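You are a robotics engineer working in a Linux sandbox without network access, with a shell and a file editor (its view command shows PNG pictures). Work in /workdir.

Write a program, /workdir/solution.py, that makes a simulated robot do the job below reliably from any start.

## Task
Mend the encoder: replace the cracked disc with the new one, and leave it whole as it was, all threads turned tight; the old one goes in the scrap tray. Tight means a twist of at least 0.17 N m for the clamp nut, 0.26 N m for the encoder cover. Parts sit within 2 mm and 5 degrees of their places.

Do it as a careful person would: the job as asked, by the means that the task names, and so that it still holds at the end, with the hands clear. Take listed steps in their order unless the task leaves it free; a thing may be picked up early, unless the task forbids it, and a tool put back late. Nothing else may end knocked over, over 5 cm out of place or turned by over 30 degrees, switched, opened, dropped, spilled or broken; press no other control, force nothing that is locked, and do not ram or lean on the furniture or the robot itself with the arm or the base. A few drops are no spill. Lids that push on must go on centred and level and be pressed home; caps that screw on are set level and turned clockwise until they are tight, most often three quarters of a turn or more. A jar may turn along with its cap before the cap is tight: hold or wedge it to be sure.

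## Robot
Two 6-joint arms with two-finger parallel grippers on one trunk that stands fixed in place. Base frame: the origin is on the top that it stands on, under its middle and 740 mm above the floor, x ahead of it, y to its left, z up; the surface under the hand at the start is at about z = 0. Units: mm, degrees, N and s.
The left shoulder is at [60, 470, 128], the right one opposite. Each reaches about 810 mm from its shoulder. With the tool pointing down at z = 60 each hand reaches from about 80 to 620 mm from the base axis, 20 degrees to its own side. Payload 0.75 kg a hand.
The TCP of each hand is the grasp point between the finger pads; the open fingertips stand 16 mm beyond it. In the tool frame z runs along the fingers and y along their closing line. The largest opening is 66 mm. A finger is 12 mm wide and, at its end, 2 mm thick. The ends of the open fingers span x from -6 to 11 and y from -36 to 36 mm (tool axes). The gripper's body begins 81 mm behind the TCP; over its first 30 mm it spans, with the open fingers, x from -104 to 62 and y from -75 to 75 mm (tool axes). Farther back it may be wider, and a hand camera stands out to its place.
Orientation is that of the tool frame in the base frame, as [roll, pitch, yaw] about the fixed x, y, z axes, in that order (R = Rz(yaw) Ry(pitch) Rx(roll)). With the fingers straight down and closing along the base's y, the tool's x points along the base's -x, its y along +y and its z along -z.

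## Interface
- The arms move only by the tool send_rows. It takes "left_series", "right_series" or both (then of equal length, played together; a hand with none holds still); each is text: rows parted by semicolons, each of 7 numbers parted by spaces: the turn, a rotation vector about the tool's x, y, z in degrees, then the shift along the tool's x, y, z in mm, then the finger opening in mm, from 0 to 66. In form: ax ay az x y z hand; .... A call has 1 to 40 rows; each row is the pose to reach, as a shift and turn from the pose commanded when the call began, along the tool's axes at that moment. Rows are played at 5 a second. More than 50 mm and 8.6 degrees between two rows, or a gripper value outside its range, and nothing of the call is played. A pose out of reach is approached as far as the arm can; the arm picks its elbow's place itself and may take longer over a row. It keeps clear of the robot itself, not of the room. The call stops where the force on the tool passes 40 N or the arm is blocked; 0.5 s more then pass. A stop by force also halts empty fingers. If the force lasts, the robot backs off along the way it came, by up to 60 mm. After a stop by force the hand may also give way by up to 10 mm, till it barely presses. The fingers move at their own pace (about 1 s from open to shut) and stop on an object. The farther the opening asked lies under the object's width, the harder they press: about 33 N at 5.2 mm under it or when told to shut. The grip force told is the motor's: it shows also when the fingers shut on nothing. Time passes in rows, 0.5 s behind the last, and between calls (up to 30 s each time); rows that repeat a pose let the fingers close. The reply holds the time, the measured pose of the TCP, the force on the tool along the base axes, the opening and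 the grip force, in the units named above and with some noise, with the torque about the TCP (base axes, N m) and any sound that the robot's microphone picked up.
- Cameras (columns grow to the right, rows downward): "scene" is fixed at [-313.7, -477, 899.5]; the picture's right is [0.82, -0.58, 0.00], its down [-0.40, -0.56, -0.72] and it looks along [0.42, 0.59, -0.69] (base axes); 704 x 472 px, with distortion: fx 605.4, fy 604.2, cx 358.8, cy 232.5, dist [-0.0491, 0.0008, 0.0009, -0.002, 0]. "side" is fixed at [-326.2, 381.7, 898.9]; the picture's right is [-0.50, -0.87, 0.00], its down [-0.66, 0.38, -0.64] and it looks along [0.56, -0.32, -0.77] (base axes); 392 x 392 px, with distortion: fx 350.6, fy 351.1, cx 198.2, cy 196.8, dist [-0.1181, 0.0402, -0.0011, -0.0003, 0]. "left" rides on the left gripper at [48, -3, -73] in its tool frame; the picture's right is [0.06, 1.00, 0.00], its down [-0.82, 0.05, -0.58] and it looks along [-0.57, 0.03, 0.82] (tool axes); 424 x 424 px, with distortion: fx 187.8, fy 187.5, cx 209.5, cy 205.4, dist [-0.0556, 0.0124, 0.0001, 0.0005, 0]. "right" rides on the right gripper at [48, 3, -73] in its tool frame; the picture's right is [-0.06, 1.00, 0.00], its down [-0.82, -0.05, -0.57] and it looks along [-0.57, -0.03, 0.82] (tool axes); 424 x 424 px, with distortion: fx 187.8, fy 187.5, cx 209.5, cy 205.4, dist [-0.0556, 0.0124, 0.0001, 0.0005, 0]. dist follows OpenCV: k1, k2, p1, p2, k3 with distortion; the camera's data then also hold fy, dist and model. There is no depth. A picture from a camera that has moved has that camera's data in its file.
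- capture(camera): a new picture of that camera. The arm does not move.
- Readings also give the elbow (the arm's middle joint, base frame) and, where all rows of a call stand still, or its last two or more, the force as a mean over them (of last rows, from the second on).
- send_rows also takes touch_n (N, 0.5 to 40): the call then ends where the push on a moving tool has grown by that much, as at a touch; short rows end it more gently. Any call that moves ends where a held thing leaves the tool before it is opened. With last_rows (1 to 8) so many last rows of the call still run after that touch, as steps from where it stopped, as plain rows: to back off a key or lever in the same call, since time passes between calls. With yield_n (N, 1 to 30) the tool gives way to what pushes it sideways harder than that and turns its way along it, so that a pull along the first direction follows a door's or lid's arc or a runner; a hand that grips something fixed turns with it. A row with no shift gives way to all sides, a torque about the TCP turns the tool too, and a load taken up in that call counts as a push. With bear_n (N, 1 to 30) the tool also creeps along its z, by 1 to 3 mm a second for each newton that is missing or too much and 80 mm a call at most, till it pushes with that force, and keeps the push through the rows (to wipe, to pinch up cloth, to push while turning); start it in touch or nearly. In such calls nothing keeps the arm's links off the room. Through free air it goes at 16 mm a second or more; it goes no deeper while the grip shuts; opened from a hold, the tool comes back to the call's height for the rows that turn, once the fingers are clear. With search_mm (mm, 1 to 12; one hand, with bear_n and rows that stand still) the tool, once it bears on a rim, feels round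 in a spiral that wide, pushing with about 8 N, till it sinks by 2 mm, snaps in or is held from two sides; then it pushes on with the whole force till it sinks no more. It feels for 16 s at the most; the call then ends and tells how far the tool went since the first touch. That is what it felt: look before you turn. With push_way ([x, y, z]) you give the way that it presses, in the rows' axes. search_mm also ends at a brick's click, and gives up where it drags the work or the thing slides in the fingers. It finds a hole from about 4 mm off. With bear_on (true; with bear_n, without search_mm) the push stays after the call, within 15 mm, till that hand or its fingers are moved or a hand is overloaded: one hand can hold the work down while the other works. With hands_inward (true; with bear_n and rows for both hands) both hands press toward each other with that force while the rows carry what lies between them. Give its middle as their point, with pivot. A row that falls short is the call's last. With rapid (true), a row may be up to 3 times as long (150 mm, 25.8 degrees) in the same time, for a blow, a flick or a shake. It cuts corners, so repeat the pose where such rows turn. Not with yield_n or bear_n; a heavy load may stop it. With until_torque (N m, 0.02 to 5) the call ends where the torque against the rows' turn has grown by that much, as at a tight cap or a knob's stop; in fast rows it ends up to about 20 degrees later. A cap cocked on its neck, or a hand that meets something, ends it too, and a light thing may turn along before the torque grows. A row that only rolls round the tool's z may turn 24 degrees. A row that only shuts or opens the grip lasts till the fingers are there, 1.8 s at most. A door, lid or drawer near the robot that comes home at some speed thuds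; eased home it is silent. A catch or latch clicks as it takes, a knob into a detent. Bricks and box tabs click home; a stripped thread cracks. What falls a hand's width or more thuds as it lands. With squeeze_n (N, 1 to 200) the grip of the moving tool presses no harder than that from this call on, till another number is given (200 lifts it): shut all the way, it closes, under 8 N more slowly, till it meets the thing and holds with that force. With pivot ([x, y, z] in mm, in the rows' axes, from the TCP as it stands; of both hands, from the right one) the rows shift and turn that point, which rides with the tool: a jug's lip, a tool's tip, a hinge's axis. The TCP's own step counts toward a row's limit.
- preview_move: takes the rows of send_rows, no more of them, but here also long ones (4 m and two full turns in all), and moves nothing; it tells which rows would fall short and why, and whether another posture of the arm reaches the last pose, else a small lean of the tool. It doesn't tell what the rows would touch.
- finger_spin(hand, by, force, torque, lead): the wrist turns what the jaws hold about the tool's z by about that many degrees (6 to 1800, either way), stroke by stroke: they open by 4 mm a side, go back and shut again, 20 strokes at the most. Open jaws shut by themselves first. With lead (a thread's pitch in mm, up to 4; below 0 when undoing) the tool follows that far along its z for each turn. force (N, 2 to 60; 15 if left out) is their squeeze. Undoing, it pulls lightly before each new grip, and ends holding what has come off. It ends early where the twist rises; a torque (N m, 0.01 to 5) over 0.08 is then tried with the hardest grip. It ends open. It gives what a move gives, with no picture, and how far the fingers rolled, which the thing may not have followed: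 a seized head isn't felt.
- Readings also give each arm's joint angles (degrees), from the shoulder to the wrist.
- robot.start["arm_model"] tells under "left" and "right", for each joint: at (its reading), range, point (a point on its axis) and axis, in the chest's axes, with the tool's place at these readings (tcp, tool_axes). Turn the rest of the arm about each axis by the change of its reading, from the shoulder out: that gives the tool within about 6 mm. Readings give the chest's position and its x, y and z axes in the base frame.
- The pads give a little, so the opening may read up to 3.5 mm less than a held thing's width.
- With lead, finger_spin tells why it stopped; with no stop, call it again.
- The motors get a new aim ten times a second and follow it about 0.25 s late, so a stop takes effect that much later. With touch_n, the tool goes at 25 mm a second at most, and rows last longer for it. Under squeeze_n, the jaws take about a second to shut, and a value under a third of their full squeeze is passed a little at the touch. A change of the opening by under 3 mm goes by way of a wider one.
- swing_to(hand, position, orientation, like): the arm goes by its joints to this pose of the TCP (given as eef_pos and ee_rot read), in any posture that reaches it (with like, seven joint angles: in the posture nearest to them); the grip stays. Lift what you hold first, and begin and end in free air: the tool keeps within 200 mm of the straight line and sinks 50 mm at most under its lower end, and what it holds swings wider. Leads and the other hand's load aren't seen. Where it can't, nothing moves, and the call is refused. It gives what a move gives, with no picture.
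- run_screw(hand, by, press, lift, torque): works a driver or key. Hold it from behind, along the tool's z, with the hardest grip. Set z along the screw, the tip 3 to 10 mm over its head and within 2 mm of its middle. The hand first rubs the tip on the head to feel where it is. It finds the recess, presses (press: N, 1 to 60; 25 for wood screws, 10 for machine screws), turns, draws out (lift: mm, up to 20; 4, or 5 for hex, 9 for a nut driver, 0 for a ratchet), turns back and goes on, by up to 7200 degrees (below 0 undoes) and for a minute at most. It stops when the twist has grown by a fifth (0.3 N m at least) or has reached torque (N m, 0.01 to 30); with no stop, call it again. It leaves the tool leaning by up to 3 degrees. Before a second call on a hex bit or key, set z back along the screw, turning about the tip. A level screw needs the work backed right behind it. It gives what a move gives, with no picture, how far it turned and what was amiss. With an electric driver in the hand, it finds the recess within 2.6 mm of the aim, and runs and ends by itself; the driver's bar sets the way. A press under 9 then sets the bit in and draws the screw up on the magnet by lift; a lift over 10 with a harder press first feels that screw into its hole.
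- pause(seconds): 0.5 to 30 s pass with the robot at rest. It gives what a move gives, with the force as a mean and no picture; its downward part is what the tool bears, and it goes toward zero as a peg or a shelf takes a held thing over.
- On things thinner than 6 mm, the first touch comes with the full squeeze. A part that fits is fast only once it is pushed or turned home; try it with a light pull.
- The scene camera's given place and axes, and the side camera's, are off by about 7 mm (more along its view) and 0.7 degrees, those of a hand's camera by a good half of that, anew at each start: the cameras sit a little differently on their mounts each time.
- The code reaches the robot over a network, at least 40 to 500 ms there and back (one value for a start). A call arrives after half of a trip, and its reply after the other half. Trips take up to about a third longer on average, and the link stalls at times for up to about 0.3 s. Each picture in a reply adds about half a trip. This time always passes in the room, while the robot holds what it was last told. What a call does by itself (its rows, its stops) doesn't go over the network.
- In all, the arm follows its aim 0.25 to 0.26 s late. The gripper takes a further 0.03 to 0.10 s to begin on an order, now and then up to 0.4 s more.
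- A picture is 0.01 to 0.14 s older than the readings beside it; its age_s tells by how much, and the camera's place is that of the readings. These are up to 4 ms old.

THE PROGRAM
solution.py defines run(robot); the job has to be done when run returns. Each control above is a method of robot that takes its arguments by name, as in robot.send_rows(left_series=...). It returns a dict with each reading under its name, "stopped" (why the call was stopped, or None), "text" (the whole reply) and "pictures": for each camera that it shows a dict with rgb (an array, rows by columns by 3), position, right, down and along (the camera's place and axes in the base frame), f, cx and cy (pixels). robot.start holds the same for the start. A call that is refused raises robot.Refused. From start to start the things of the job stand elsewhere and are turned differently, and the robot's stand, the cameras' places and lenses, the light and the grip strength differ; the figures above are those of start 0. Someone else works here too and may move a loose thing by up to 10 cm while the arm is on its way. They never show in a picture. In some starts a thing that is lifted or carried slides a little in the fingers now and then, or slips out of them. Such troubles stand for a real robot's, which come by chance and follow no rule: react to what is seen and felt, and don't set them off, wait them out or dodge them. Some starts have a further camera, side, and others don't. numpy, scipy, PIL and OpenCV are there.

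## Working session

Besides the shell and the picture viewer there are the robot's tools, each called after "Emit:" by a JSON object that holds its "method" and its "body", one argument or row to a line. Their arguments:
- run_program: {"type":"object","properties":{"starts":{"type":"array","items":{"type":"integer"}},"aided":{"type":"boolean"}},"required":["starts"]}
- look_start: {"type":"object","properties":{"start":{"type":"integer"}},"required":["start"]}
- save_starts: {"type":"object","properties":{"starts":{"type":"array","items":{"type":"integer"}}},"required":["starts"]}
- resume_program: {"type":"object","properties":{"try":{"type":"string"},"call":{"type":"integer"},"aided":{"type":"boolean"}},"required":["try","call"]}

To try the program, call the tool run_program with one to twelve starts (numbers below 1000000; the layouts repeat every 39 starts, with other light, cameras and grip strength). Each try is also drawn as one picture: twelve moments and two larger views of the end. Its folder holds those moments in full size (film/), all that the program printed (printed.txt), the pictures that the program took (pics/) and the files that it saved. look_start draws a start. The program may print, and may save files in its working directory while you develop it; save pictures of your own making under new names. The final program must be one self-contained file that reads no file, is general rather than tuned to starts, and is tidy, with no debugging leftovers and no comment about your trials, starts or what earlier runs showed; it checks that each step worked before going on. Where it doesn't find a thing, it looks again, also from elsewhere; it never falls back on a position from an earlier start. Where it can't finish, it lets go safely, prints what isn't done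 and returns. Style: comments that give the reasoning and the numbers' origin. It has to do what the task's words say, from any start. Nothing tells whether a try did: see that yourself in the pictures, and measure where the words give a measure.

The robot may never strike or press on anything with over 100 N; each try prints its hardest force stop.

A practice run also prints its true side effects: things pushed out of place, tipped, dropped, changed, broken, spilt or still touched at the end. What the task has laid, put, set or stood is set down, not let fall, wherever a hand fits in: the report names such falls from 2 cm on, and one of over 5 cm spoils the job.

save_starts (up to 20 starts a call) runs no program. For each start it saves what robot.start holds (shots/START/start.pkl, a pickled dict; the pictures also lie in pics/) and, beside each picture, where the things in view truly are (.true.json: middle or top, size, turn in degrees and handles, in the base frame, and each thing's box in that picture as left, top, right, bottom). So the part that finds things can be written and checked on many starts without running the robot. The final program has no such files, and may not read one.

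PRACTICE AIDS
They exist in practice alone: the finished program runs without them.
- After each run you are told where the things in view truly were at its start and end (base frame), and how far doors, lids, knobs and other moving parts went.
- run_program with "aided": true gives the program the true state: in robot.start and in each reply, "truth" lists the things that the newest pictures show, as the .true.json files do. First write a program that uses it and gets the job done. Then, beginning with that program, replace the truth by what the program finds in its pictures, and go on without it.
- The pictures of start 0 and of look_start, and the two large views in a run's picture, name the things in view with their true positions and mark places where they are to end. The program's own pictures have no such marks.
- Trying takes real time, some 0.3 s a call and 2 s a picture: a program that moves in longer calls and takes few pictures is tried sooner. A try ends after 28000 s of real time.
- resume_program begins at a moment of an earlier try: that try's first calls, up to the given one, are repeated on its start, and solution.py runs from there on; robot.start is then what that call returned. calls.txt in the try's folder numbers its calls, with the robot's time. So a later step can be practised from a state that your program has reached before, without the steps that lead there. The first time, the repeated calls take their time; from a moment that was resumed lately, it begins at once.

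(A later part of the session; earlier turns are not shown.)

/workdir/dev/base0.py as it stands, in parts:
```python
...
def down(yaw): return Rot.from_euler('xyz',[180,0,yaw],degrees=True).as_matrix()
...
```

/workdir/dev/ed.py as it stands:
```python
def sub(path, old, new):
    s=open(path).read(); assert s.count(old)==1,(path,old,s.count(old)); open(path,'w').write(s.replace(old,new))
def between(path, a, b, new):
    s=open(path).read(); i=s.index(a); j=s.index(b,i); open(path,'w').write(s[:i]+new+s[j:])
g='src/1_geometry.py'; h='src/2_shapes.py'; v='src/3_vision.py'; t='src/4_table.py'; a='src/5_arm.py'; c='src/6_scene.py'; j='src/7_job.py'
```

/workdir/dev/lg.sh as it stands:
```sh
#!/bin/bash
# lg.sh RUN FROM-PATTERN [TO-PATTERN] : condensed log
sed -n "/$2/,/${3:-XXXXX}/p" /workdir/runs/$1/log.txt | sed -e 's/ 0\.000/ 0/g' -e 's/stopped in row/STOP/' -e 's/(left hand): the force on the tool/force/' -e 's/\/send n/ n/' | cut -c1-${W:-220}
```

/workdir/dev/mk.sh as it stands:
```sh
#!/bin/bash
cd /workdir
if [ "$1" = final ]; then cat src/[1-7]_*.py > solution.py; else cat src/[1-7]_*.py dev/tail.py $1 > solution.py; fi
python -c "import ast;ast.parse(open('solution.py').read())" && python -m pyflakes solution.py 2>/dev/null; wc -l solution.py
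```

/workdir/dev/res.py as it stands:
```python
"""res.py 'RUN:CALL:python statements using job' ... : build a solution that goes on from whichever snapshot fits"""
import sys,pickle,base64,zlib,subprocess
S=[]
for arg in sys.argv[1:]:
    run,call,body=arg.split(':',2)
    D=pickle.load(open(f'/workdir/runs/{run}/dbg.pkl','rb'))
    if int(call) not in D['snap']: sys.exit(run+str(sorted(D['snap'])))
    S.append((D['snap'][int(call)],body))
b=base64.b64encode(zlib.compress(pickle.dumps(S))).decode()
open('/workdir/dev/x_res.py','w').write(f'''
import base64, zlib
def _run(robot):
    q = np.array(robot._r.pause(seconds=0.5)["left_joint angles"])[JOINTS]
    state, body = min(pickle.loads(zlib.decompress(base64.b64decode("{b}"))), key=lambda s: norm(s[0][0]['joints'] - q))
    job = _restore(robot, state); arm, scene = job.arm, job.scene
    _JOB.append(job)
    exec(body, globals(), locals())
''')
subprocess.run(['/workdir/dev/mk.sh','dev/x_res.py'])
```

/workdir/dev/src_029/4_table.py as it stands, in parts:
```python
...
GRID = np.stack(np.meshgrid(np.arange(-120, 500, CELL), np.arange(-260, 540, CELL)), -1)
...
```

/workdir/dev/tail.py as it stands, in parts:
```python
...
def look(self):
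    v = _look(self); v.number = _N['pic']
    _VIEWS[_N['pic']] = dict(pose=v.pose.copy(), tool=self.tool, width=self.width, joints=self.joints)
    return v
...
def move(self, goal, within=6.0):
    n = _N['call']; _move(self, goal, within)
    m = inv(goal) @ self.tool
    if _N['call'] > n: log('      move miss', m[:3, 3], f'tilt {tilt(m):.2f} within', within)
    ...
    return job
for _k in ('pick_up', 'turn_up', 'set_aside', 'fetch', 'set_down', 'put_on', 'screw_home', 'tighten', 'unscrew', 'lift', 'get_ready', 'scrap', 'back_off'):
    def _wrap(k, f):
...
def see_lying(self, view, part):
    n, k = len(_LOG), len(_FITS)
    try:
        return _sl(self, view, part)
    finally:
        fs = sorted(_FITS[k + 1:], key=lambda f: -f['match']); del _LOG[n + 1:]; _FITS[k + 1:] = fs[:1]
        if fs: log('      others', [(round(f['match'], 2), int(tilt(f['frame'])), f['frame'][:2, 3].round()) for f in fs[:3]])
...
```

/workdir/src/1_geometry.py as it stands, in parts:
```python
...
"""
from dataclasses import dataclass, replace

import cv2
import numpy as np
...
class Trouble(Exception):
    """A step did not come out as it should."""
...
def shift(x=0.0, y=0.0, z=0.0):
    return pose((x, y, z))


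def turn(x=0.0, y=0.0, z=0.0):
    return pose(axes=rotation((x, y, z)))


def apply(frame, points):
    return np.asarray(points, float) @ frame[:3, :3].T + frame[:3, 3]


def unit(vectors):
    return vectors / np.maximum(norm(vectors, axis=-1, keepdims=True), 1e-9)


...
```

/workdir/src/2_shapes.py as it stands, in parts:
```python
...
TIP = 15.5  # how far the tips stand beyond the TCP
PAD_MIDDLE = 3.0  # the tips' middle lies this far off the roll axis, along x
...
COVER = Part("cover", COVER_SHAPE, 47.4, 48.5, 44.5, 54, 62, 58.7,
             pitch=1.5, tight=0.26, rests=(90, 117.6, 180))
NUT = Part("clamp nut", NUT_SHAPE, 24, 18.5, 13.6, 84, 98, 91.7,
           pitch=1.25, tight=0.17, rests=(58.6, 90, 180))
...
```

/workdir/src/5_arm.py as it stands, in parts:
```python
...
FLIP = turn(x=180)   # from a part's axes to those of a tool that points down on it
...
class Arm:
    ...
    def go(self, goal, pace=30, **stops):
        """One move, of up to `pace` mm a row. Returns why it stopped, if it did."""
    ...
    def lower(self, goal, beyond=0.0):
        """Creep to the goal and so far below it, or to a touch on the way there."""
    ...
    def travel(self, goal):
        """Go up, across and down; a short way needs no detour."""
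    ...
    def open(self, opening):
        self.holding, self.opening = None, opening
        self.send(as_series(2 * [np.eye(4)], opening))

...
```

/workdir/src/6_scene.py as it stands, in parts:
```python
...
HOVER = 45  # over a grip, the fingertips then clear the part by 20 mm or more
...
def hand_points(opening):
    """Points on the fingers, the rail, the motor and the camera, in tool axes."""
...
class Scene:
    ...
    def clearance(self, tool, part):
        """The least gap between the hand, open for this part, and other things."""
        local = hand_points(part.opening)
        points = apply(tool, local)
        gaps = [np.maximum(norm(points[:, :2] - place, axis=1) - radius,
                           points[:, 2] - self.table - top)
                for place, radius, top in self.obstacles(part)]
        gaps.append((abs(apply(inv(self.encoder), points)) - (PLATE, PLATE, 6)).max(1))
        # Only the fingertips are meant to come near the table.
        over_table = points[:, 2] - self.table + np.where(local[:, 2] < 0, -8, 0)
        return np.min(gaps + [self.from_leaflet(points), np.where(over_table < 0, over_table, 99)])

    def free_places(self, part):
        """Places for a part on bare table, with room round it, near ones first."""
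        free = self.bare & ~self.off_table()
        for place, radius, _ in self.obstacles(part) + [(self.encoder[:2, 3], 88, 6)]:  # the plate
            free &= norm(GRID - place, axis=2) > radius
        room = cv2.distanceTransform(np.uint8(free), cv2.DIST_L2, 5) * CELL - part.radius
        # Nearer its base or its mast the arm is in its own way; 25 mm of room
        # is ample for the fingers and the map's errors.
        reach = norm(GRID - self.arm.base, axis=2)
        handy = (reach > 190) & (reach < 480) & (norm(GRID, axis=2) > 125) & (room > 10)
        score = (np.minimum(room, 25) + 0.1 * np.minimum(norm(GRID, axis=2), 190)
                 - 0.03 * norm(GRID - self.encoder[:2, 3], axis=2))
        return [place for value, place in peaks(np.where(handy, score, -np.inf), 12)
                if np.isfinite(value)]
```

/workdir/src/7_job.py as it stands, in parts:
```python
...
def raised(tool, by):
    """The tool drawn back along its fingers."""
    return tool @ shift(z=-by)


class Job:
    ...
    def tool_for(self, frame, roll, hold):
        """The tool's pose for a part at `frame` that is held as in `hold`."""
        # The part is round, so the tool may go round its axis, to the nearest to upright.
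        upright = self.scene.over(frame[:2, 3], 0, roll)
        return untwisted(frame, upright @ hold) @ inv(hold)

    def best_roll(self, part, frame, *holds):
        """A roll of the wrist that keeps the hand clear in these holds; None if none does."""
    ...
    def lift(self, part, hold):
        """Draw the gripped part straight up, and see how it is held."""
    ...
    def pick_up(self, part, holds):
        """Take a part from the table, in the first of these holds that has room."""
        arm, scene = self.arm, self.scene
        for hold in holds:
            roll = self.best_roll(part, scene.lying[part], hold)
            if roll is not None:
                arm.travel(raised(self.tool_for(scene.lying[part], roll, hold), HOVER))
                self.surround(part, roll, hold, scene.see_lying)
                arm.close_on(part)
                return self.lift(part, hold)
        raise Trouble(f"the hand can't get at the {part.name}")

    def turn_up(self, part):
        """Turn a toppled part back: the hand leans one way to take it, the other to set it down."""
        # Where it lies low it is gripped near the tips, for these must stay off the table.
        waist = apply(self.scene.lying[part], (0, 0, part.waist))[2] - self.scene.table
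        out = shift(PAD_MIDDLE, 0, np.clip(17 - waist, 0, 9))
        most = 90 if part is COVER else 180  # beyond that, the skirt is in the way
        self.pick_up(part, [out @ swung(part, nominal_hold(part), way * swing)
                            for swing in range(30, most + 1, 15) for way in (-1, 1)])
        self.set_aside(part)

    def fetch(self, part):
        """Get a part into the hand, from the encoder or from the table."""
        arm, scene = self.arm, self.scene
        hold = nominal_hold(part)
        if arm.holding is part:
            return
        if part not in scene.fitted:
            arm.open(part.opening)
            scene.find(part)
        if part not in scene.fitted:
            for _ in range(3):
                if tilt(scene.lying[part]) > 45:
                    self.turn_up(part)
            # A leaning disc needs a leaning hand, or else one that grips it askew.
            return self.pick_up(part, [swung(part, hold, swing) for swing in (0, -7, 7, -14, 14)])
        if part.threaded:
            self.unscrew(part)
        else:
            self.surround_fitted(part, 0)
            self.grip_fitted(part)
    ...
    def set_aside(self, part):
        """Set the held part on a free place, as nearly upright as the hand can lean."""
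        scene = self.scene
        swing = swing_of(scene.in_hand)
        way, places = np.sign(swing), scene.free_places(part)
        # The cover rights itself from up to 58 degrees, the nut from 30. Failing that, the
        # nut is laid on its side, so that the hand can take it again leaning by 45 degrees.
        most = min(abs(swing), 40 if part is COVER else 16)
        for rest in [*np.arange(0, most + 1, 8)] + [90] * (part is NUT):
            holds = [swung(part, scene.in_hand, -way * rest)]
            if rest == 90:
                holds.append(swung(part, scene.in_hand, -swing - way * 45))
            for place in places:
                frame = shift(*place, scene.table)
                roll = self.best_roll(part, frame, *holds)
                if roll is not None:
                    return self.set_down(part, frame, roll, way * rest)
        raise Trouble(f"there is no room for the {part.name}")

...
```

```bash
cd /workdir && W=230 dev/lg.sh 037_start30 '===' | grep -v "move miss" | head -22; grep preview runs/037_start30/log.txt | cut -d' ' -f3- | cut -c1-120 | sort | uniq -c | sort -rn | head; echo; W=220 dev/lg.sh 038_start13 '===' | grep -v "move miss" | head -50
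```

```text
=== fetch cover (call 0)
   truth new disc [133.0, 244.0, 8.0] tilt 0 yaw -52.0
   truth encoder cover [171.0, 364.0, 34.0] tilt 118 yaw 94.0
   truth disc carrier [207.0, 288.0, 11.0] tilt 0 yaw -112.0
c1 t123.5 fetch/open n2 [0.000 0 0 0 0 0 63.400]  [198.3, 385.3, 124.9] q6 69.8 F [0.2, -0.5, 2.3] Mz 0.03 w 65.9 0.1  
c2 t125.1 move/go n5 [0.943 -0.542 -0.901 -4.066 -1.371 -49.959 63.400]  [197.7, 387.6, 168.5] q6 69.4 F [0.3, 1.4, -3.4] Mz -0.06 w 65.9 0.2  
c3 t126.5 travel/roll n4 [0 0 69.952 0 0 -0.000 63.4]  [198.5, 387.2, 169.7] q6 0.3 F [-0.4, -1.0, -1.2] Mz 0.1 w 65.9 0.1  
c4 t128.1 move/go n5 [-0.012 -0.091 9.643 9.016 -23.025 1.443 63.400]  [181.6, 372.1, 169.8] q6 -0.9 F [2.4, -1.4, 1.4] Mz 0.08 w 65.9 0.1  
   truth clamp nut [175.0, 140.0, 93.0] tilt 0 yaw -90.0
   truth cracked disc [175.0, 140.0, 76.0] tilt 0 yaw -90.0
   spot p1 cover ('0.89', array([188.86, 366.47,  45.69]), array([-0.81, -0.34, -0.48])) [(0.99, 118, array([189., 366.])), (0.99, 118, array([189., 366.])), (0.99, 118, array([189., 366.])), (0.99, 118, array([189., 366.]))]
=== turn_up cover (call 5)
=== pick_up cover  (call 5)
c6 preview left hand would fall short: row 6, 7, 8 (row 6: the arm would meet the robot's body; short by 34.0 mm and 0.0 degrees; no clear posture reaches the last pose fr
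c7 preview left hand would fall short: row 6, 7, 8 (row 6: the arm would meet the robot's body; short by 34.0 mm and 0.0 degrees; no clear posture reaches the last pose fr
c8 preview left hand would fall short: row 6, 7, 8 (row 6: the arm would meet the robot's body; short by 34.0 mm and 0.0 degrees; no clear posture reaches the last pose fr
c9 preview left hand would fall short: row 6, 7, 8 (row 6: the arm would meet the robot's body; short by 34.0 mm and 0.0 degrees; no clear posture reaches the last pose fr
c10 preview left hand would fall short: row 6, 7, 8 (row 6: the arm would meet the robot's body; short by 32.0 mm and 0.0 degrees; no clear posture reaches the last pose fr
c11 preview left hand would fall short: row 6, 7, 8 (row 6: the arm would meet the robot's body; short by 34.0 mm and 0.0 degrees; no clear posture reaches the last pose fr
c12 preview left hand would fall short: row 6, 7, 8 (row 6: the arm would meet the robot's body; short by 32.0 mm and 0.0 degrees; no clear posture reaches the last pose fr
c13 preview left hand would fall short: row 6, 7, 8 (row 6: the arm would meet the robot's body; short by 34.0 mm and 0.0 degrees; no clear posture reaches the last pose fr
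c14 preview left hand would fall short: row 6, 7, 8 (row 6: the arm would meet the robot's body; short by 31.0 mm and 0.0 degrees; no clear posture reaches the last pose fr
     49 left hand would fall short: row 6, 7, 8 (row 6: the arm would meet the robot's body; short by 35.0 mm and 1.0 degrees; n
     39 left hand would fall short: row 6, 7, 8 (row 6: the arm would meet the robot's body; short by 36.0 mm and 1.0 degrees; n
     24 left hand would fall short: row 6, 7, 8 (row 6: the arm would meet the robot's body; short by 27.0 mm and 0.0 degrees; n
     14 left hand would fall short: row 7, 8 (row 7: the arm would meet the robot's body; short by 17.0 mm and 0.0 degrees; no c
     13 left hand would fall short: row 6, 7, 8 (row 6: the arm would meet the robot's body; short by 24.0 mm and 0.0 degrees; n
     13 left hand would fall short: row 6, 7, 8 (row 6: the arm would meet the robot's body; short by 18.0 mm and 0.0 degrees; n
     12 left hand would fall short: row 7, 8 (row 7: the arm would meet the robot's body; short by 28.0 mm and 0.0 degrees; no c
     12 left hand would fall short: row 7, 8 (row 7: the arm would meet the robot's body; short by 14.0 mm and 0.0 degrees; no c
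     12 left hand would fall short: row 6, 7, 8 (row 6: the arm would meet the robot's body; short by 34.0 mm and 0.0 degrees; n
     12 left hand would fall short: row 6, 7, 8 (row 6: the arm would meet the robot's body; short by 21.0 mm and 0.0 degrees; n

=== fetch clamp nut (call 0)
   truth new disc [173.0, 290.0, 12.0] tilt 9 yaw 76.0
   truth clamp nut [257.0, 103.0, 10.0] tilt 180 yaw -72.0
   truth encoder cover [192.0, -65.0, -706.0] tilt 118 yaw -103.0
   truth cracked disc [175.0, 140.0, 76.0] tilt 0 yaw -90.0
   truth scrap tray [215.0, -90.0, 12.0] tilt 0 yaw -90.0
   truth disc carrier [149.0, 347.0, 11.0] tilt 0 yaw -74.0
c1 t249.4 fetch/open n2 [0.000 0 0 0 0 0 40.000]  [271.5, 110.9, 169.9] q6 1.3 F [-2.0, 4.3, -1.5] Mz -0.06 w 39.9 0.1  
c2 t251.3 move/go n7 [-0.206 -1.141 10.866 76.030 -65.931 -5.229 40.000]  [179.9, 141.1, 169.9] q6 2.3 F [2.4, -5.2, 1.2] Mz 0.03 w 39.9 0.1  
   fit p1 see_encoder HOUS m=0.92 at [169.83 132.11   0.3 ] d [ 2.43 -1.65 -0.48] rot [ 0.07 -0.27  0.02] tilt 0.3
   fit p1 measure_height NUT m=0.12 at [169.57 131.5   93.32] d [ 0.02 -0.01  1.32] rot [ 0.    0.01 -0.  ] tilt 0.3
      height clamp nut 91.70 False
   spot p1 clamp nut ('0.34', array([255.55, -48.24,   0.04]), array([0., 0., 1.])) [(0.4, 58, array([ 261., -142.])), (0.39, 58, array([246., -62.])), (0.38, 58, array([262., -67.])), (0.36, 58, array([251., -67.]))]
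c4 t255.5 move/go n11 [0.056 0.523 -40.512 -3.824 2.676 1.660 40.000]  [180.5, 141.9, 168.9] q6 41.6 F [-2.1, 4.9, -2.0] Mz -0.05 w 39.9 0.0  
   fit p2 see_encoder HOUS m=0.98 at [170.66 132.78   0.09] d [ 0.67  1.14 -0.22] rot [-0.18 -0.17  0.01] tilt 0.2
   fit p2 measure_height NUT m=0.12 at [170.84 132.81  92.37] d [0.01 0.   0.59] rot [ 0.    0.01 -0.  ] tilt 0.2
      height clamp nut 91.70 False
   spot p2 clamp nut ('0.73', array([253.07,  93.24,  17.79]), array([-0.,  0., -1.])) [(0.73, 179, array([253.,  93.])), (0.65, 0, array([253.,  93.])), (0.62, 90, array([264.,  89.])), (0.55, 90, array([240., 101.]))]
=== turn_up clamp nut (call 5)
=== pick_up clamp nut  (call 5)
c7 t259.4 travel/roll n9 [0 0 170.831 0 0 -0.000 40]  [180.8, 140.9, 169.1] q6 -128.3 F [-1.1, 1.8, -1.1] Mz 0.01 w 39.9 0.0  
c8 t263.8 move/go n19 [-5.871 -30.500 -29.348 112.086 -5.198 9.393 40.000]  [286.0, 105.3, 163.6] q6 -121.8 F [-5.2, 4.9, -1.6] Mz -0.04 w 39.9 0.0  
c9 t265.9 move/go n8 [1.235 -0.293 1.401 48.468 1.945 106.949 40.000]  [286.2, 105.7, 51.8] q6 -128.9 F [0.8, -0.8, 1.6] Mz 0.04 w 39.9 0.1  
   fit p3 fit_lying NUT m=0.89 at [248.67  94.08  17.93] d [-4.4   0.84  0.15] rot [-0.27  0.11 -0.  ] tilt 179.7
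c11 t267.2 move/go n3 [-0.386 0.593 1.200 -5.806 -2.286 -2.609 40.000]  [281.2, 108.8, 46.1] q6 -129.9 F [4.2, -5.4, -1.0] Mz 0.02 w 39.9 0.1  
c12 t268.3 move/go n3 [-1.108 0.562 0.068 -3.429 4.193 -9.583 40.000]  [281.6, 107.3, 53.2] q6 -129.7 F [1.1, -0.3, -2.3] Mz -0.05 w 39.9 0.0  
c13 t273.2 lower/go n20 [1.065 -1.089 0.273 -0.772 -2.807 56.217 40.000] {'touch_n': 8} [258.2, 103.4, 17.3] q6 -131.4 F [1.3, 0.0, 1.7] Mz -0.01 w 39.9 0.1  
   fit p4 fit_lying NUT m=0.79 at [249.1   93.79  18.61] d [ 0.43 -0.28  0.67] rot [0.01 0.38 0.  ] tilt 179.4
      others [(0.79, 179, array([249.,  94.])), (0.48, 90, array([241.,  91.])), (0.47, 90, array([239.,  93.]))]
c15 t275.3 move/go n3 [-0.216 -0.174 -0.983 5.839 1.180 -3.594 40.000]  [257.9, 104.4, 14.8] q6 -131.4 F [-3.0, 3.9, 1.5] Mz 0.04 w 39.9 0.0  
c16 t276.9 pick_up/close_on n3 [0.000 0 0 0 0 0 0]  [258.0, 105.2, 14.2] q6 -131.3 F [-3.8, 4.5, 1.8] Mz -0.03 w 23.4 33.2  
=== lift clamp nut [-3.8   0.    2.12] (call 16)
   truth clamp nut [257.0, 103.0, 30.0] tilt 180 yaw -72.0
c17 t278.8 lift/go n7 [-0.529 0.451 0.192 -13.576 0.411 -28.136 0]  [257.7, 105.6, 34.6] q6 -130.1 F [-0.7, 0.2, -3.8] Mz 0.01 w 23.4 33.1  
   truth clamp nut [255.0, 104.0, 162.0] tilt 180 yaw -71.0
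c18 t281.2 move/go n9 [-0.328 0.107 -0.716 -65.007 -3.212 -113.819 0]  [257.2, 104.7, 166.1] q6 -120.4 F [0.8, -0.5, -3.7] Mz -0.01 w 23.4 33.4  
      in hand p5 clamp nut True [-2.05 -0.    1.84] [   0.98 -150.03    0.  ] 0.55
=== set_aside clamp nut (call 19)
>>> Mishap: there is no room for the clamp nut.
=== back_off (call 19)
=== set_aside clamp nut (call 19)
>>> Mishap: there is no room for the clamp nut.
=== back_off (call 19)
=== set_aside clamp nut (call 19)
>>> Mishap: there is no room for the clamp nut.
=== back_off (call 19)
=== set_aside clamp nut (call 19)
>>> Mishap: there is no room for the clamp nut.
=== back_off (call 19)
=== set_aside clamp nut (call 19)
```

```bash
cd /workdir && cat > /tmp/e.py <<'E'
exec(open('dev/ed.py').read())
sub(j,'''                return self.lift(part, hold)
        raise Trouble(f"the hand can't get at the {part.name}")
''','''                return self.lift(part, hold)
        self.drag(part)
        raise Trouble(f"the {part.name} had to be drawn into the open")

    def drag(self, part):
        """Draw a part 40 mm toward a free place, with the shut fingertips pressed on its rim."""
        arm, scene = self.arm, self.scene
        frame = scene.lying[part]
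        radius, *ends = max(part.shape.solids)
        rim = np.array([apply(frame @ turn(z=angle), (radius - 4, 0, z))
                        for z in ends for angle in range(0, 360, 15)])
        ways = sorted((place - frame[:2, 3] for place in scene.free_places(part)), key=norm)
        arm.open(0)
        for way, lean in product(unit(np.array(ways[:4])), (0, 12, -12, 24, -24)):
            # A high point on the leading side, so that the part is pulled and not pushed.
            point = shift(*rim[(rim @ (*way, 3)).argmax()])
            hold = shift(PAD_MIDDLE, 0, TIP) @ turn(y=lean) @ FLIP
            roll = self.best_roll(part, point, hold)
            if roll is not None:
                break
        else:
            raise Trouble(f"the hand can't get at the {part.name}")
        tool = self.tool_for(point, roll, hold)
        arm.open(part.opening)
        arm.travel(raised(tool, HOVER))
        tool = shift(*(scene.see_lying(arm.look(), part) - frame)[:3, 3]) @ tool
        arm.open(0)
        arm.move(raised(tool, 12), within=1.5)
        arm.lower(tool, beyond=5)
        arm.go(shift(*40 * way) @ arm.tool, pace=4, bear_n=4)
        scene.lying[part] = shift(*40 * way) @ scene.lying[part]
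''')
sub(g,"from dataclasses import dataclass, replace\n","from dataclasses import dataclass, replace\nfrom itertools import product\n")
sub(j,"most = 90 if part is COVER else 180  # beyond that, the skirt is in the way","# Beyond these swings the cover's skirt is in the way, or the nut can't be laid down.\n        most = 90 if part is COVER else 150")
sub(j,"+ [90] * (part is NUT):","+ [90, 105] * (part is NUT):")
sub(j,"            if rest == 90:\n","            if rest > 45:\n")
sub(c,'''        """The least gap between the hand, open for this part, and other things."""
        local = hand_points(part.opening)''','''        """The least gap between the hand and other things than this part."""
        local = hand_points(part.opening if self.arm.holding else self.arm.opening)''')
sub(c,'''                 - 0.03 * norm(GRID''','''                 + 0.1 * np.minimum(reach, 230) - 0.03 * norm(GRID''')
sub('dev/tail.py',"('pick_up', ","('drag', 'pick_up', ")
E
python /tmp/e.py; N='print(job.attempt(job.take_off, NUT))'; C='print(job.attempt(job.take_off, COVER))'
python dev/res.py "032_start30:143:$N" "032_start20:423:$N" "032_start1:201:$N" "032_start13:148:$N" "032_start24:117:$C" "032_start30:72:$C" "029_start32:186:print(job.attempt(job.fit, NEW_DISC))"
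```

```text
1788 solution.py
```

Emit:
{"method": "resume_program", "body": {
  "try": "runs/029_start32",
  "call": 186,
  "aided": true
}}

```text
start 32: the program ran to its end; ended at 521 s after 190 calls; force stops 0; side effects: none; picture: runs/039_start32/film.png
truly, at the start (base frame, mm): new disc middle [117.0, 305.0, 8.0], turned 166.0 degrees; encoder cover middle [125.0, 140.0, 82.0], turned -90.0 degrees; encoder scrap top [165.0, -90.0, 4.0], turned -90.0 degrees; leaflet middle [393.0, 152.0, 133.0], turned -93.0 degrees; disc carrier middle [180.0, 341.0, 11.0], turned -118.0 degrees; leaflet middle [424.0, -680.0, 133.0], turned -90.0 degrees; card tray left back ear middle [184.0, -558.0, 2.0], turned to 0.0 degrees (shut 90.0, open 0.0); card tray left outer wall middle [95.0, -552.0, 2.0], turned to 0.0 degrees (shut 90.0, open 0.0); card tray back wall middle [186.0, -680.0, 2.0], turned to 0.0 degrees (shut 90.0, open 0.0); red impeller middle [270.0, -770.0, 23.0], turned -90.0 degrees; card tray middle [95.0, -680.0, 2.0], turned -90.0 degrees; card tray left front ear middle [6.0, -558.0, 2.0], turned to 0.0 degrees (shut 90.0, open 0.0)
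truly, at the end (base frame, mm): new disc middle [125.0, 140.0, 76.0], turned 167.0 degrees; clamp nut middle [247.0, 108.0, 10.0], turned 16.0 degrees; encoder cover middle [11.0, 240.0, 28.0], turned -141.0 degrees; cracked disc middle [165.0, -76.0, 12.0], turned -90.0 degrees; encoder scrap top [165.0, -90.0, 4.0], turned -90.0 degrees; disc carrier middle [180.0, 341.0, 11.0], turned -118.0 degrees; leaflet middle [393.0, 152.0, 133.0], turned -93.0 degrees; scrap tray middle [165.0, -90.0, 12.0], turned -90.0 degrees; leaflet middle [424.0, -680.0, 133.0], turned -90.0 degrees; card tray left back ear middle [184.0, -558.0, 2.0], turned to 0.0 degrees (shut 90.0, open 0.0); card tray left outer wall middle [95.0, -552.0, 2.0], turned to 0.0 degrees (shut 90.0, open 0.0); card tray back wall middle [186.0, -680.0, 2.0], turned to 0.0 degrees (shut 90.0, open 0.0); red impeller middle [270.0, -770.0, 23.0], turned -90.0 degrees; card tray middle [95.0, -680.0, 2.0], turned -90.0 degrees; card tray left front ear middle [6.0, -558.0, 2.0], turned to 0.0 degrees (shut 90.0, open 0.0)
truly, parts that move: card tray left back ear turns from 90 (shut) to 0 (open) degrees: 0 at the start, 0 to 0 on the way, 0 at the end; card tray left outer wall turns from 90 (shut) to 0 (open) degrees: 0 at the start, 0 to 0 on the way, 0 at the end; card tray back wall turns from 90 (shut) to 0 (open) degrees: 0 at the start, 0 to 0 on the way, 0 at the end; card tray left front ear turns from 90 (shut) to 0 (open) degrees: 0 at the start, 0 to 0 on the way, 0 at the end
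Mishap: the new disc had to be drawn into the open.
Mishap: the new disc had to be drawn into the open.
True
calls 189 pics 14 time 520.8 cpu 7
```

Emit:
{"method": "resume_program", "body": {
  "try": "runs/032_start30",
  "call": 72,
  "aided": true
}}

```text
start 30: the program ran to its end; ended at 463 s after 665 calls; force stops 0; side effects: encoder cover is still touched; picture: runs/040_start30/film.png
truly, at the start (base frame, mm): new disc middle [133.0, 244.0, 8.0], turned -52.0 degrees; encoder cover middle [175.0, 140.0, 82.0], turned -90.0 degrees; encoder scrap top [215.0, -90.0, 4.0], turned -90.0 degrees; leaflet middle [383.0, 230.0, 133.0], turned -91.0 degrees; card tray left back ear middle [234.0, -558.0, 2.0], turned to 0.0 degrees (shut 90.0, open 0.0); disc carrier middle [207.0, 288.0, 11.0], turned -111.0 degrees; card tray left inner wall middle [145.0, -488.0, 2.0], turned to 0.0 degrees (shut 90.0, open 0.0); leaflet middle [474.0, -680.0, 133.0], turned -90.0 degrees; card tray left wall top middle [145.0, -520.0, 2.0], turned to 0.0 degrees (shut 90.0, open 0.0); card tray left outer wall middle [145.0, -552.0, 2.0], turned to 0.0 degrees (shut 90.0, open 0.0); card tray back wall middle [236.0, -680.0, 2.0], turned to 0.0 degrees (shut 90.0, open 0.0); card tray middle [145.0, -680.0, 2.0], turned -90.0 degrees; card tray left front ear middle [56.0, -558.0, 2.0], turned to 0.0 degrees (shut 90.0, open 0.0); blue impeller middle [50.0, -320.0, 23.0], turned -79.0 degrees; red impeller middle [320.0, -770.0, 23.0], turned -90.0 degrees
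truly, at the end (base frame, mm): new disc middle [133.0, 244.0, 8.0], turned -52.0 degrees; clamp nut middle [175.0, 140.0, 93.0], turned -90.0 degrees; encoder cover middle [159.0, 342.0, 36.0], turned 83.0 degrees; cracked disc middle [175.0, 140.0, 76.0], turned -90.0 degrees; encoder scrap top [215.0, -90.0, 4.0], turned -90.0 degrees; disc carrier middle [207.0, 288.0, 11.0], turned -112.0 degrees; leaflet middle [383.0, 230.0, 133.0], turned -91.0 degrees; card tray left back ear middle [234.0, -558.0, 2.0], turned to 0.0 degrees (shut 90.0, open 0.0); card tray left inner wall middle [145.0, -488.0, 2.0], turned to 0.0 degrees (shut 90.0, open 0.0); leaflet middle [474.0, -680.0, 133.0], turned -90.0 degrees; card tray left wall top middle [145.0, -520.0, 2.0], turned to 0.0 degrees (shut 90.0, open 0.0); card tray left outer wall middle [145.0, -552.0, 2.0], turned to 0.0 degrees (shut 90.0, open 0.0); card tray back wall middle [236.0, -680.0, 2.0], turned to 0.0 degrees (shut 90.0, open 0.0); card tray middle [145.0, -680.0, 2.0], turned -90.0 degrees; card tray left front ear middle [56.0, -558.0, 2.0], turned to 0.0 degrees (shut 90.0, open 0.0); scrap tray middle [215.0, -90.0, 12.0], turned -90.0 degrees
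truly, parts that move: card tray left back ear turns from 90 (shut) to 0 (open) degrees: 0 at the start, 0 to 0 on the way, 0 at the end; card tray left inner wall turns from 90 (shut) to 0 (open) degrees: 0 at the start, 0 to 0 on the way, 0 at the end; card tray left wall top turns from 90 (shut) to 0 (open) degrees: 0 at the start, 0 to 0 on the way, 0 at the end; card tray left outer wall turns from 90 (shut) to 0 (open) degrees: 0 at the start, 0 to 0 on the way, 0 at the end; card tray back wall turns from 90 (shut) to 0 (open) degrees: 0 at the start, 0 to 0 on the way, 0 at the end; card tray left front ear turns from 90 (shut) to 0 (open) degrees: 0 at the start, 0 to 0 on the way, 0 at the end
Mishap: the cover had to be drawn into the open.
Mishap: the cover had to be drawn into the open.
Mishap: the cover had to be drawn into the open.
Mishap: the cover had to be drawn into the open.
Mishap: the cover had to be drawn into the open.
Mishap: the cover had to be drawn into the open.
Mishap: the cover had to be drawn into the open.
Mishap: the cover had to be drawn into the open.
False
calls 664 pics 16 time 462.5 cpu 78
```

Emit:
{"method": "resume_program", "body": {
  "try": "runs/032_start13",
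  "call": 148,
  "aided": true
}}

```text
start 13: the program ran to its end; ended at 281 s after 21 calls; force stops 0; side effects: encoder cover on the floor; encoder nut is still touched; picture: runs/041_start13/film.png
truly, at the start (base frame, mm): new disc middle [173.0, 290.0, 12.0], turned 76.0 degrees; encoder cover middle [175.0, 140.0, 82.0], turned -90.0 degrees; encoder scrap top [215.0, -90.0, 4.0], turned -90.0 degrees; leaflet middle [458.0, 267.0, 133.0], turned -92.0 degrees; card tray left back ear middle [234.0, -558.0, 2.0], turned to 0.0 degrees (shut 90.0, open 0.0); disc carrier middle [149.0, 347.0, 11.0], turned -74.0 degrees; card tray left inner wall middle [145.0, -488.0, 2.0], turned to 0.0 degrees (shut 90.0, open 0.0); leaflet middle [474.0, -680.0, 133.0], turned -90.0 degrees; card tray left wall top middle [145.0, -520.0, 2.0], turned to 0.0 degrees (shut 90.0, open 0.0); card tray left outer wall middle [145.0, -552.0, 2.0], turned to 0.0 degrees (shut 90.0, open 0.0); card tray back wall middle [236.0, -680.0, 2.0], turned to 0.0 degrees (shut 90.0, open 0.0); card tray middle [145.0, -680.0, 2.0], turned -90.0 degrees; blue impeller middle [50.0, -320.0, 23.0], turned -79.0 degrees; red impeller middle [320.0, -770.0, 23.0], turned -90.0 degrees
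truly, at the end (base frame, mm): new disc middle [173.0, 290.0, 12.0], turned 76.0 degrees; clamp nut middle [259.0, 103.0, 161.0], turned -72.0 degrees; encoder cover middle [192.0, -65.0, -706.0], turned -103.0 degrees; cracked disc middle [175.0, 140.0, 76.0], turned -90.0 degrees; encoder scrap top [215.0, -90.0, 4.0], turned -90.0 degrees; scrap tray middle [215.0, -90.0, 12.0], turned -90.0 degrees; leaflet middle [458.0, 267.0, 133.0], turned -92.0 degrees; disc carrier middle [149.0, 347.0, 11.0], turned -74.0 degrees; card tray left back ear middle [234.0, -558.0, 2.0], turned to 0.0 degrees (shut 90.0, open 0.0); card tray left inner wall middle [145.0, -488.0, 2.0], turned to 0.0 degrees (shut 90.0, open 0.0); leaflet middle [474.0, -680.0, 133.0], turned -90.0 degrees; card tray left wall top middle [145.0, -520.0, 2.0], turned to 0.0 degrees (shut 90.0, open 0.0); card tray left outer wall middle [145.0, -552.0, 2.0], turned to 0.0 degrees (shut 90.0, open 0.0); card tray back wall middle [236.0, -680.0, 2.0], turned to 0.0 degrees (shut 90.0, open 0.0); card tray middle [145.0, -680.0, 2.0], turned -90.0 degrees; blue impeller middle [50.0, -320.0, 23.0], turned -79.0 degrees
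truly, parts that move: card tray left back ear turns from 90 (shut) to 0 (open) degrees: 0 at the start, 0 to 0 on the way, 0 at the end; card tray left inner wall turns from 90 (shut) to 0 (open) degrees: 0 at the start, 0 to 0 on the way, 0 at the end; card tray left wall top turns from 90 (shut) to 0 (open) degrees: 0 at the start, 0 to 0 on the way, 0 at the end; card tray left outer wall turns from 90 (shut) to 0 (open) degrees: 0 at the start, 0 to 0 on the way, 0 at the end; card tray back wall turns from 90 (shut) to 0 (open) degrees: 0 at the start, 0 to 0 on the way, 0 at the end
Mishap: there is no room for the clamp nut.
Mishap: there is no room for the clamp nut.
Mishap: there is no room for the clamp nut.
Mishap: there is no room for the clamp nut.
Mishap: there is no room for the clamp nut.
Mishap: there is no room for the clamp nut.
Mishap: there is no room for the clamp nut.
Mishap: there is no room for the clamp nut.
False
calls 20 pics 5 time 280.9 cpu 8
```

```bash
cd /workdir && W=200 dev/lg.sh 039_start32 '===' '=== put_on' | grep -v "move miss\|preview\|others" | head -64; echo; W=200 dev/lg.sh 040_start30 '=== drag' | grep "truth enc\|bear_n\|=== drag\|lower" | head -40
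```

```text
=== fetch new disc (call 0)
   truth new disc [58.0, 370.0, 8.0] tilt 0 yaw 168.0
   truth clamp nut [247.0, 108.0, 10.0] tilt 0 yaw 16.0
   truth encoder cover [11.0, 240.0, 28.0] tilt 0 yaw -141.0
   truth cracked disc [165.0, -76.0, 12.0] tilt 0 yaw -90.0
   truth disc carrier [180.0, 341.0, 11.0] tilt 0 yaw -118.0
   truth scrap tray [165.0, -90.0, 12.0] tilt 0 yaw -90.0
c1 t359.8 fetch/open n2 [0.000 0 0 0 0 0 37.000]  [108.2, 303.4, 171.1] q6 -0.1 F [-1.7, 0.2, 0.3] Mz 0.08 w 36.5 0.0  
c2 t362.4 move/go n9 [-0.121 0.211 21.670 85.423 -32.876 0.813 37.000]  [49.5, 371.5, 170.2] q6 0.2 F [0.5, -1.9, 2.2] Mz 0.06 w 36.5 0.0  
   spot p1 new disc ('0.73', array([ 58.1 , 370.93,  -0.1 ]), array([0.01, 0.01, 1.  ])) [(0.67, 0, array([ 58., 371.])), (0.67, 0, array([ 58., 371.])), (0.24, 1, array([186., -10.])), (0.0, 0, array
=== pick_up new disc  (call 3)
=== drag new disc (call 3)
c4 t364.9 drag/open n2 [0.000 0 0 0 0 0 0]  [48.5, 372.0, 170.0] q6 0.1 F [-0.6, -0.8, 1.1] Mz 0.08 w 0.0 25.7  
c72 t388.9 drag/open n2 [0.000 0 0 0 0 0 37.000]  [48.6, 372.8, 168.8] q6 0.3 F [0.8, -0.2, -0.2] Mz -0.02 w 37.0 0.2  
c73 t391.6 travel/roll n9 [0 0 163.375 0 0 -0.000 37]  [48.6, 373.3, 169.0] q6 -162.5 F [0.7, 0.6, -0.5] Mz 0.05 w 37.0 0.0  
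c74 t395.0 move/go n13 [-7.294 -22.572 -33.080 49.437 -24.396 -5.256 37.000]  [83.5, 332.5, 172.1] q6 -159.1 F [-0.5, 3.3, -1.4] Mz -0.05 w 37.0 0.1  
c75 t397.6 move/go n9 [0.342 -0.329 -0.662 44.773 -6.563 105.415 37.000]  [83.8, 331.3, 62.1] q6 -163.1 F [1.2, -0.5, 1.6] Mz 0.01 w 37.0 0.1  
   fit p2 fit_lying DISC m=0.68 at [ 59.86 370.28  -1.03] d [ 1.75 -0.65 -0.93] rot [ 0.11 -0.44 -0.  ] tilt 0.4
c77 t399.9 drag/open n2 [0.000 0 0 0 0 0 0]  [83.3, 331.4, 61.8] q6 -163.1 F [0.6, -0.6, 2.9] Mz 0.0 w 0.0 25.8  
c78 t401.8 move/go n5 [0.147 -0.015 -0.519 2.024 -3.507 33.957 0]  [78.0, 341.3, 30.3] q6 -164.3 F [1.4, -0.6, 3.8] Mz 0.02 w 0.0 25.4  
   truth new disc [58.0, 371.0, 8.0] tilt 0 yaw 168.0
c79 t403.9 lower/go n9 [-0.040 0.159 -0.235 2.548 -0.456 16.730 0] {'touch_n': 8} [74.7, 344.8, 21.3] q6 -164.6 F [0.3, 1.6, -0.3] Mz -0.04 w 0.0 25.9 STOP 6 force changed by as much as was asked; the
c80 t405.3 lower/go n5 [-0.234 0.757 -0.896 3.507 0.734 5.740 0] {'touch_n': 8} [74.6, 344.7, 21.2] q6 -164.5 F [1.9, -0.4, 4.3] Mz -0.03 w 0.0 26.0 STOP 3 force changed by as much as was asked; the c
   truth new disc [58.0, 370.0, 8.0] tilt 0 yaw 168.0
c81 t409.7 drag/go n18 [-0.332 0.761 0.397 41.108 -2.505 -22.248 0] {'bear_n': 4} [98.2, 328.0, 19.6] q6 -167.7 F [-8.2, 8.0, 0.8] Mz 0.11 w 0.0 25.7  
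>>> Mishap: the new disc had to be drawn into the open.
=== back_off (call 81)
c82 t411.3 back_off/open n2 [0.000 0 0 0 0 0 16.000]  [104.4, 329.2, 19.5] q6 -168.0 F [-3.4, 11.2, 10.3] Mz -0.08 w 15.2 0.1  
c83 t413.5 back_off/go n7 [-0.180 0.656 0.441 -20.637 1.318 -43.534 16.000]  [106.6, 322.9, 66.2] q6 -166.0 F [-1.5, 0.0, -1.8] Mz -0.03 w 16.0 0.1  
c84 t416.0 back_off/go n8 [-0.357 0.987 0.846 -46.259 4.117 -100.299 16.000]  [105.9, 324.5, 174.0] q6 -162.5 F [1.1, 0.4, -3.4] Mz -0.05 w 16.0 0.0  
=== fetch new disc (call 84)
c85 t417.4 fetch/open n2 [0.000 0 0 0 0 0 37.000]  [104.9, 324.0, 174.2] q6 -162.4 F [-0.2, 1.4, -1.5] Mz 0.04 w 37.0 0.1  
c86 t420.0 travel/roll n9 [0 0 -162.141 0 0 -0.000 37]  [105.4, 323.4, 175.2] q6 -0.7 F [-0.1, 1.1, -0.6] Mz -0.07 w 37.0 0.1  
c87 t422.8 move/go n10 [-9.928 -19.830 15.764 28.310 -7.307 17.536 37.000]  [83.5, 343.6, 172.9] q6 0.9 F [1.6, -1.6, 2.1] Mz -0.02 w 37.0 0.1  
   spot p3 new disc ('0.72', array([ 57.85, 371.03,  -1.41]), array([0.02, 0.01, 1.  ])) [(0.72, 1, array([ 58., 371.])), (0.33, 0, array([90., 95.])), (0.22, 4, array([ 81., 180.])), (0.08, 2, array(
=== pick_up new disc  (call 88)
=== drag new disc (call 88)
c89 t425.4 drag/open n2 [0.000 0 0 0 0 0 0]  [83.5, 343.5, 172.6] q6 1.2 F [1.3, -0.5, 1.9] Mz -0.06 w 0.0 25.9  
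c141 t444.1 drag/open n2 [0.000 0 0 0 0 0 37.000]  [82.7, 344.1, 171.8] q6 1.2 F [-0.2, -2.2, -0.2] Mz 0.04 w 37.0 0.1  
c142 t446.7 move/go n9 [0.349 13.427 -4.237 -1.844 -8.640 112.170 37.000]  [73.8, 335.4, 62.2] q6 5.4 F [0.8, -0.6, 3.0] Mz -0.07 w 37.0 0.0  
   fit p4 fit_lying DISC m=0.72 at [ 57.48 370.92  -0.76] d [-0.37 -0.11  0.65] rot [ 1.04 -1.57  0.  ] tilt 0.4
c144 t449.2 drag/open n2 [0.000 0 0 0 0 0 0]  [73.3, 336.4, 61.0] q6 5.4 F [0.4, -3.5, 0.4] Mz 0.01 w 0.0 25.6  
c145 t451.0 move/go n5 [-0.009 -0.085 -0.673 0.018 0.114 33.119 0]  [69.5, 340.0, 30.7] q6 6.1 F [1.5, -0.5, 2.3] Mz -0.09 w 0.0 26.5  
c146 t452.4 move/go n3 [0.045 -0.949 0.191 -0.502 1.903 -1.504 0]  [69.8, 340.3, 30.8] q6 6.2 F [-1.3, -2.9, -1.1] Mz 0.06 w 0.0 25.5  
c147 t454.5 lower/go n9 [-0.143 0.997 -0.380 0.341 2.038 19.265 0] {'touch_n': 8} [70.3, 341.9, 19.7] q6 6.1 F [0.6, 0.5, 1.9] Mz -0.05 w 0.0 26.3 STOP 7 force changed by as much as was asked; the com
c148 t455.9 lower/go n5 [-0.061 0.486 -0.121 0.281 0.972 6.467 0] {'touch_n': 8} [70.2, 341.7, 19.8] q6 6.1 F [-0.1, 1.2, 2.4] Mz -0.02 w 0.0 26.6 STOP 3 force changed by as much as was asked; the com
   truth new disc [89.0, 343.0, 9.0] tilt 1 yaw 166.0
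c149 t460.3 drag/go n18 [-0.162 -1.236 0.164 -39.099 22.864 -11.896 0] {'bear_n': 4} [101.5, 313.9, 19.3] q6 -0.8 F [-2.3, 3.3, 4.4] Mz 0.01 w 0.0 25.6  
>>> Mishap: the new disc had to be drawn into the open.
=== back_off (call 149)
   truth new disc [83.0, 340.0, 9.0] tilt 3 yaw 166.0
c150 t461.8 back_off/open n2 [0.000 0 0 0 0 0 16.000]  [104.0, 313.0, 19.4] q6 -1.1 F [-0.2, 3.3, 7.1] Mz -0.02 w 15.8 0.0  
   truth new disc [83.0, 340.0, 8.0] tilt 0 yaw 166.0
c151 t464.0 back_off/go n7 [0.327 -0.982 0.651 6.281 -2.940 -47.884 16.000]  [102.7, 310.7, 64.9] q6 -0.7 F [0.7, -0.2, -2.5] Mz 0.05 w 16.0 0.0  
c152 t466.4 back_off/go n8 [0.251 -0.270 1.238 19.225 -5.653 -106.792 16.000]  [102.2, 312.3, 171.1] q6 -0.8 F [-0.9, 0.2, -3.1] Mz 0.09 w 16.0 0.2  
=== fetch new disc (call 152)
c153 t468.0 fetch/open n2 [0.000 0 0 0 0 0 37.000]  [102.1, 312.3, 171.6] q6 -1.2 F [-0.2, -0.4, -2.8] Mz 0.09 w 37.0 0.1  
c154 t469.6 move/go n4 [-0.512 -9.827 4.026 39.837 -10.058 11.139 37.000]  [82.2, 346.0, 171.7] q6 -0.9 F [2.2, -0.8, 1.6] Mz -0.03 w 37.0 0.1  
   spot p5 new disc ('0.65', array([ 83.33, 341.46,  -0.53]), array([-0.  , -0.04,  1.  ])) [(0.59, 2, array([ 83., 341.])), (0.59, 2, array([ 83., 341.])), (0.24, 3, array([ 78., 180.])), (0.18, 1, a
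=== pick_up new disc  (call 155)
c161 t474.8 move/go n9 [-0.909 3.306 2.284 -7.373 -4.588 106.655 37.000]  [74.8, 333.6, 65.7] q6 1.3 F [1.4, -2.1, 1.9] Mz -0.03 w 37.0 0.0  
   fit p6 fit_lying DISC m=0.68 at [ 82.95 340.67  -0.98] d [-0.38 -0.79 -0.45] rot [-1.55  0.36  0.  ] tilt 0.7
c163 t480.3 lower/go n19 [0.387 -1.418 -0.408 0.212 4.035 44.883 37.000] {'touch_n': 8} [75.5, 334.9, 21.5] q6 -0.1 F [-1.0, -0.5, 2.6] Mz 0.01 w 37.0 0.2  
   fit p7 fit_lying DISC m=0.82 at [ 82.8  340.65  -0.83] d [-0.15 -0.02  0.15] rot [-0.56 -0.16 -0.  ] tilt 0.1

=== drag cover (call 83)
c91 t153.6 lower/go n8 [-0.121 0.012 0.942 0.535 -0.526 16.920 0] {'touch_n': 8} [181.8, 372.4, 95.7] q6 -0.8 F [-0.1, 0.0, 1.1] Mz 0.03 w 0.0 25.6 STOP 4 force changed by as much as was asked; the co
c92 t155.0 lower/go n6 [-0.064 -0.340 -0.360 1.276 -0.562 9.292 0] {'touch_n': 8} [182.6, 371.8, 95.6] q6 -0.5 F [1.4, -0.7, 0.8] Mz 0.03 w 0.0 25.4 STOP 4 force changed by as much as was asked; the c
c93 t159.2 drag/go n18 [-0.190 0.201 -0.237 12.954 39.804 -0.579 0] {'bear_n': 4} [202.3, 409.0, 77.0] q6 -15.9 F [-0.2, -1.1, 2.3] Mz 0.08 w 0.0 24.9  
=== drag cover (call 176)
c185 t196.0 lower/go n9 [0.119 -0.006 0.224 0.750 -0.176 17.728 0] {'touch_n': 8} [180.8, 373.3, 95.9] q6 9.9 F [0.9, -0.7, 0.9] Mz 0.01 w 0.0 25.7 STOP 5 force changed by as much as was asked; the co
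c186 t197.3 lower/go n6 [0.285 -0.661 0.099 0.029 0.248 9.778 0] {'touch_n': 8} [180.8, 373.8, 95.8] q6 9.4 F [0.9, -0.9, 0.0] Mz 0.04 w 0.0 25.7 STOP 4 force changed by as much as was asked; the comm
c187 t201.3 drag/go n17 [-0.433 0.101 0.041 5.856 40.638 -0.581 0] {'bear_n': 4} [200.8, 411.7, 78.2] q6 -6.8 F [0.4, -1.5, 1.9] Mz 0.03 w 0.0 25.6  
=== drag cover (call 271)
c281 t239.7 lower/go n9 [-0.240 1.706 0.301 6.061 -0.712 23.332 0] {'touch_n': 8} [181.2, 374.2, 95.9] q6 19.7 F [-0.2, 0.9, 1.7] Mz -0.01 w 0.0 25.8 STOP 5 force changed by as much as was asked; the 
c282 t241.1 lower/go n6 [0.303 -0.605 0.097 -0.426 0.637 9.517 0] {'touch_n': 8} [182.1, 373.6, 95.7] q6 19.4 F [-1.6, 1.6, 1.1] Mz 0.0 w 0.0 26.0 STOP 4 force changed by as much as was asked; the com
c283 t245.3 drag/go n18 [-0.443 0.025 0.044 -1.431 41.009 -0.703 0] {'bear_n': 4} [202.2, 408.9, 77.2] q6 4.5 F [0.4, -2.1, 2.2] Mz 0.04 w 0.0 26.5  
=== drag cover (call 367)
c376 t283.8 lower/go n9 [-0.044 0.025 0.262 0.938 -0.231 17.062 0] {'touch_n': 8} [182.3, 375.1, 95.8] q6 29.1 F [-0.5, 1.0, 0.7] Mz 0.04 w 0.0 23.3 STOP 5 force changed by as much as was asked; the c
c377 t285.2 lower/go n6 [0.442 -0.605 0.353 0.470 -1.289 9.020 0] {'touch_n': 8} [182.7, 374.7, 95.9] q6 29.2 F [1.5, 0.4, 0.2] Mz -0.03 w 0.0 23.1 STOP 4 force changed by as much as was asked; the co
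c378 t289.4 drag/go n18 [-0.389 -0.013 -0.162 -8.582 40.380 -0.633 0] {'bear_n': 4} [203.1, 411.9, 76.8] q6 13.2 F [0.3, 0.1, 2.5] Mz 0.01 w 0.0 23.8  
=== drag cover (call 462)
c471 t330.6 lower/go n9 [-0.030 -0.185 0.426 1.451 -1.872 16.725 0] {'touch_n': 8} [181.6, 375.2, 96.1] q6 38.8 F [1.7, -1.2, -0.3] Mz 0.0 w 0.0 26.6 STOP 5 force changed by as much as was asked; the 
c472 t331.9 lower/go n6 [0.252 -0.518 -0.145 -0.672 0.307 9.402 0] {'touch_n': 8} [181.6, 375.2, 95.9] q6 38.8 F [1.7, -0.6, 0.2] Mz 0.02 w 0.0 25.3 STOP 3 force changed by as much as was asked; the c
c473 t335.9 drag/go n17 [-0.265 0.033 0.240 -15.469 38.048 -0.642 0] {'bear_n': 4} [200.6, 411.6, 78.1] q6 23.2 F [-0.7, -0.9, 1.7] Mz 0.05 w 0.0 25.7  
=== drag cover (call 557)
c566 t376.1 lower/go n8 [0.139 -0.131 0.188 0.408 -0.544 17.203 0] {'touch_n': 8} [178.7, 373.0, 96.4] q6 -49.5 F [-0.4, 1.1, 1.4] Mz 0.02 w 0.0 24.8 STOP 4 force changed by as much as was asked; the 
c567 t377.4 lower/go n6 [-0.470 -0.526 -0.091 -0.081 -0.283 10.460 0] {'touch_n': 8} [179.5, 372.0, 96.9] q6 -49.4 F [1.5, 0.1, -0.6] Mz -0.01 w 0.0 24.4 STOP 3 force changed by as much as was asked; 
   truth encoder cover [172.0, 364.0, 34.0] tilt 118 yaw 94.0
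c568 t378.9 lower/go n7 [-0.169 -0.228 -0.078 0.895 -1.238 10.943 0] {'touch_n': 14} [180.5, 370.6, 96.9] q6 -49.4 F [0.0, -0.6, 0.0] Mz 0.03 w 0.0 24.2 STOP 4 force changed by as much as was asked; t
   truth encoder cover [182.0, 378.0, 39.0] tilt 94 yaw 111.0
c569 t383.1 drag/go n18 [-0.003 0.199 -0.073 37.302 14.970 -0.841 0] {'bear_n': 4} [201.3, 404.6, 93.9] q6 -64.5 F [1.3, 0.5, 6.6] Mz 0.09 w 0.0 24.1  
   truth encoder cover [186.0, 379.0, 40.0] tilt 89 yaw 117.0
   truth encoder cover [172.0, 349.0, 34.0] tilt 118 yaw 83.0
=== drag cover (call 606)
c615 t418.9 lower/go n8 [0.056 0.316 0.227 0.962 1.025 17.583 0] {'touch_n': 8} [186.6, 336.5, 95.5] q6 49.1 F [-1.1, 1.6, 2.7] Mz -0.04 w 0.0 25.4 STOP 5 force changed by as much as was asked; the co
c616 t420.2 lower/go n6 [0.394 -0.564 0.139 -0.303 1.045 8.691 0] {'touch_n': 8} [187.4, 335.4, 95.6] q6 49.1 F [0.4, -0.5, 1.7] Mz -0.04 w 0.0 25.3 STOP 4 force changed by as much as was asked; the c
c617 t424.4 drag/go n18 [1.326 -0.514 -0.202 36.537 -20.282 -5.293 0] {'bear_n': 4} [152.7, 315.7, 75.3] q6 63.0 F [1.4, 0.1, 2.5] Mz 0.0 w 0.0 25.8  
=== drag cover (call 651)
   truth encoder cover [172.0, 350.0, 34.0] tilt 118 yaw 83.0
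c662 t457.1 lower/go n9 [0.562 -0.218 -0.637 -1.007 -0.281 19.739 0] {'touch_n': 8} [180.4, 337.9, 95.9] q6 -89.9 F [0.0, -0.5, 0.7] Mz -0.01 w 0.0 26.3 STOP 5 force changed by as much as was asked; t
   truth encoder cover [172.0, 349.0, 34.0] tilt 118 yaw 83.0
c663 t458.5 lower/go n6 [-0.677 0.022 -0.034 -0.145 1.587 9.537 0] {'touch_n': 8} [182.0, 336.2, 95.6] q6 -89.8 F [0.5, -0.4, -0.9] Mz -0.03 w 0.0 25.8 STOP 4 force changed by as much as was asked; th
   truth encoder cover [159.0, 342.0, 36.0] tilt 136 yaw 83.0
c664 t462.5 drag/go n17 [-1.353 -0.505 0.400 -41.014 -8.089 -5.294 0] {'bear_n': 4} [147.3, 313.8, 94.9] q6 -77.3 F [1.6, -2.1, 6.1] Mz -0.06 w 0.0 25.9  
```

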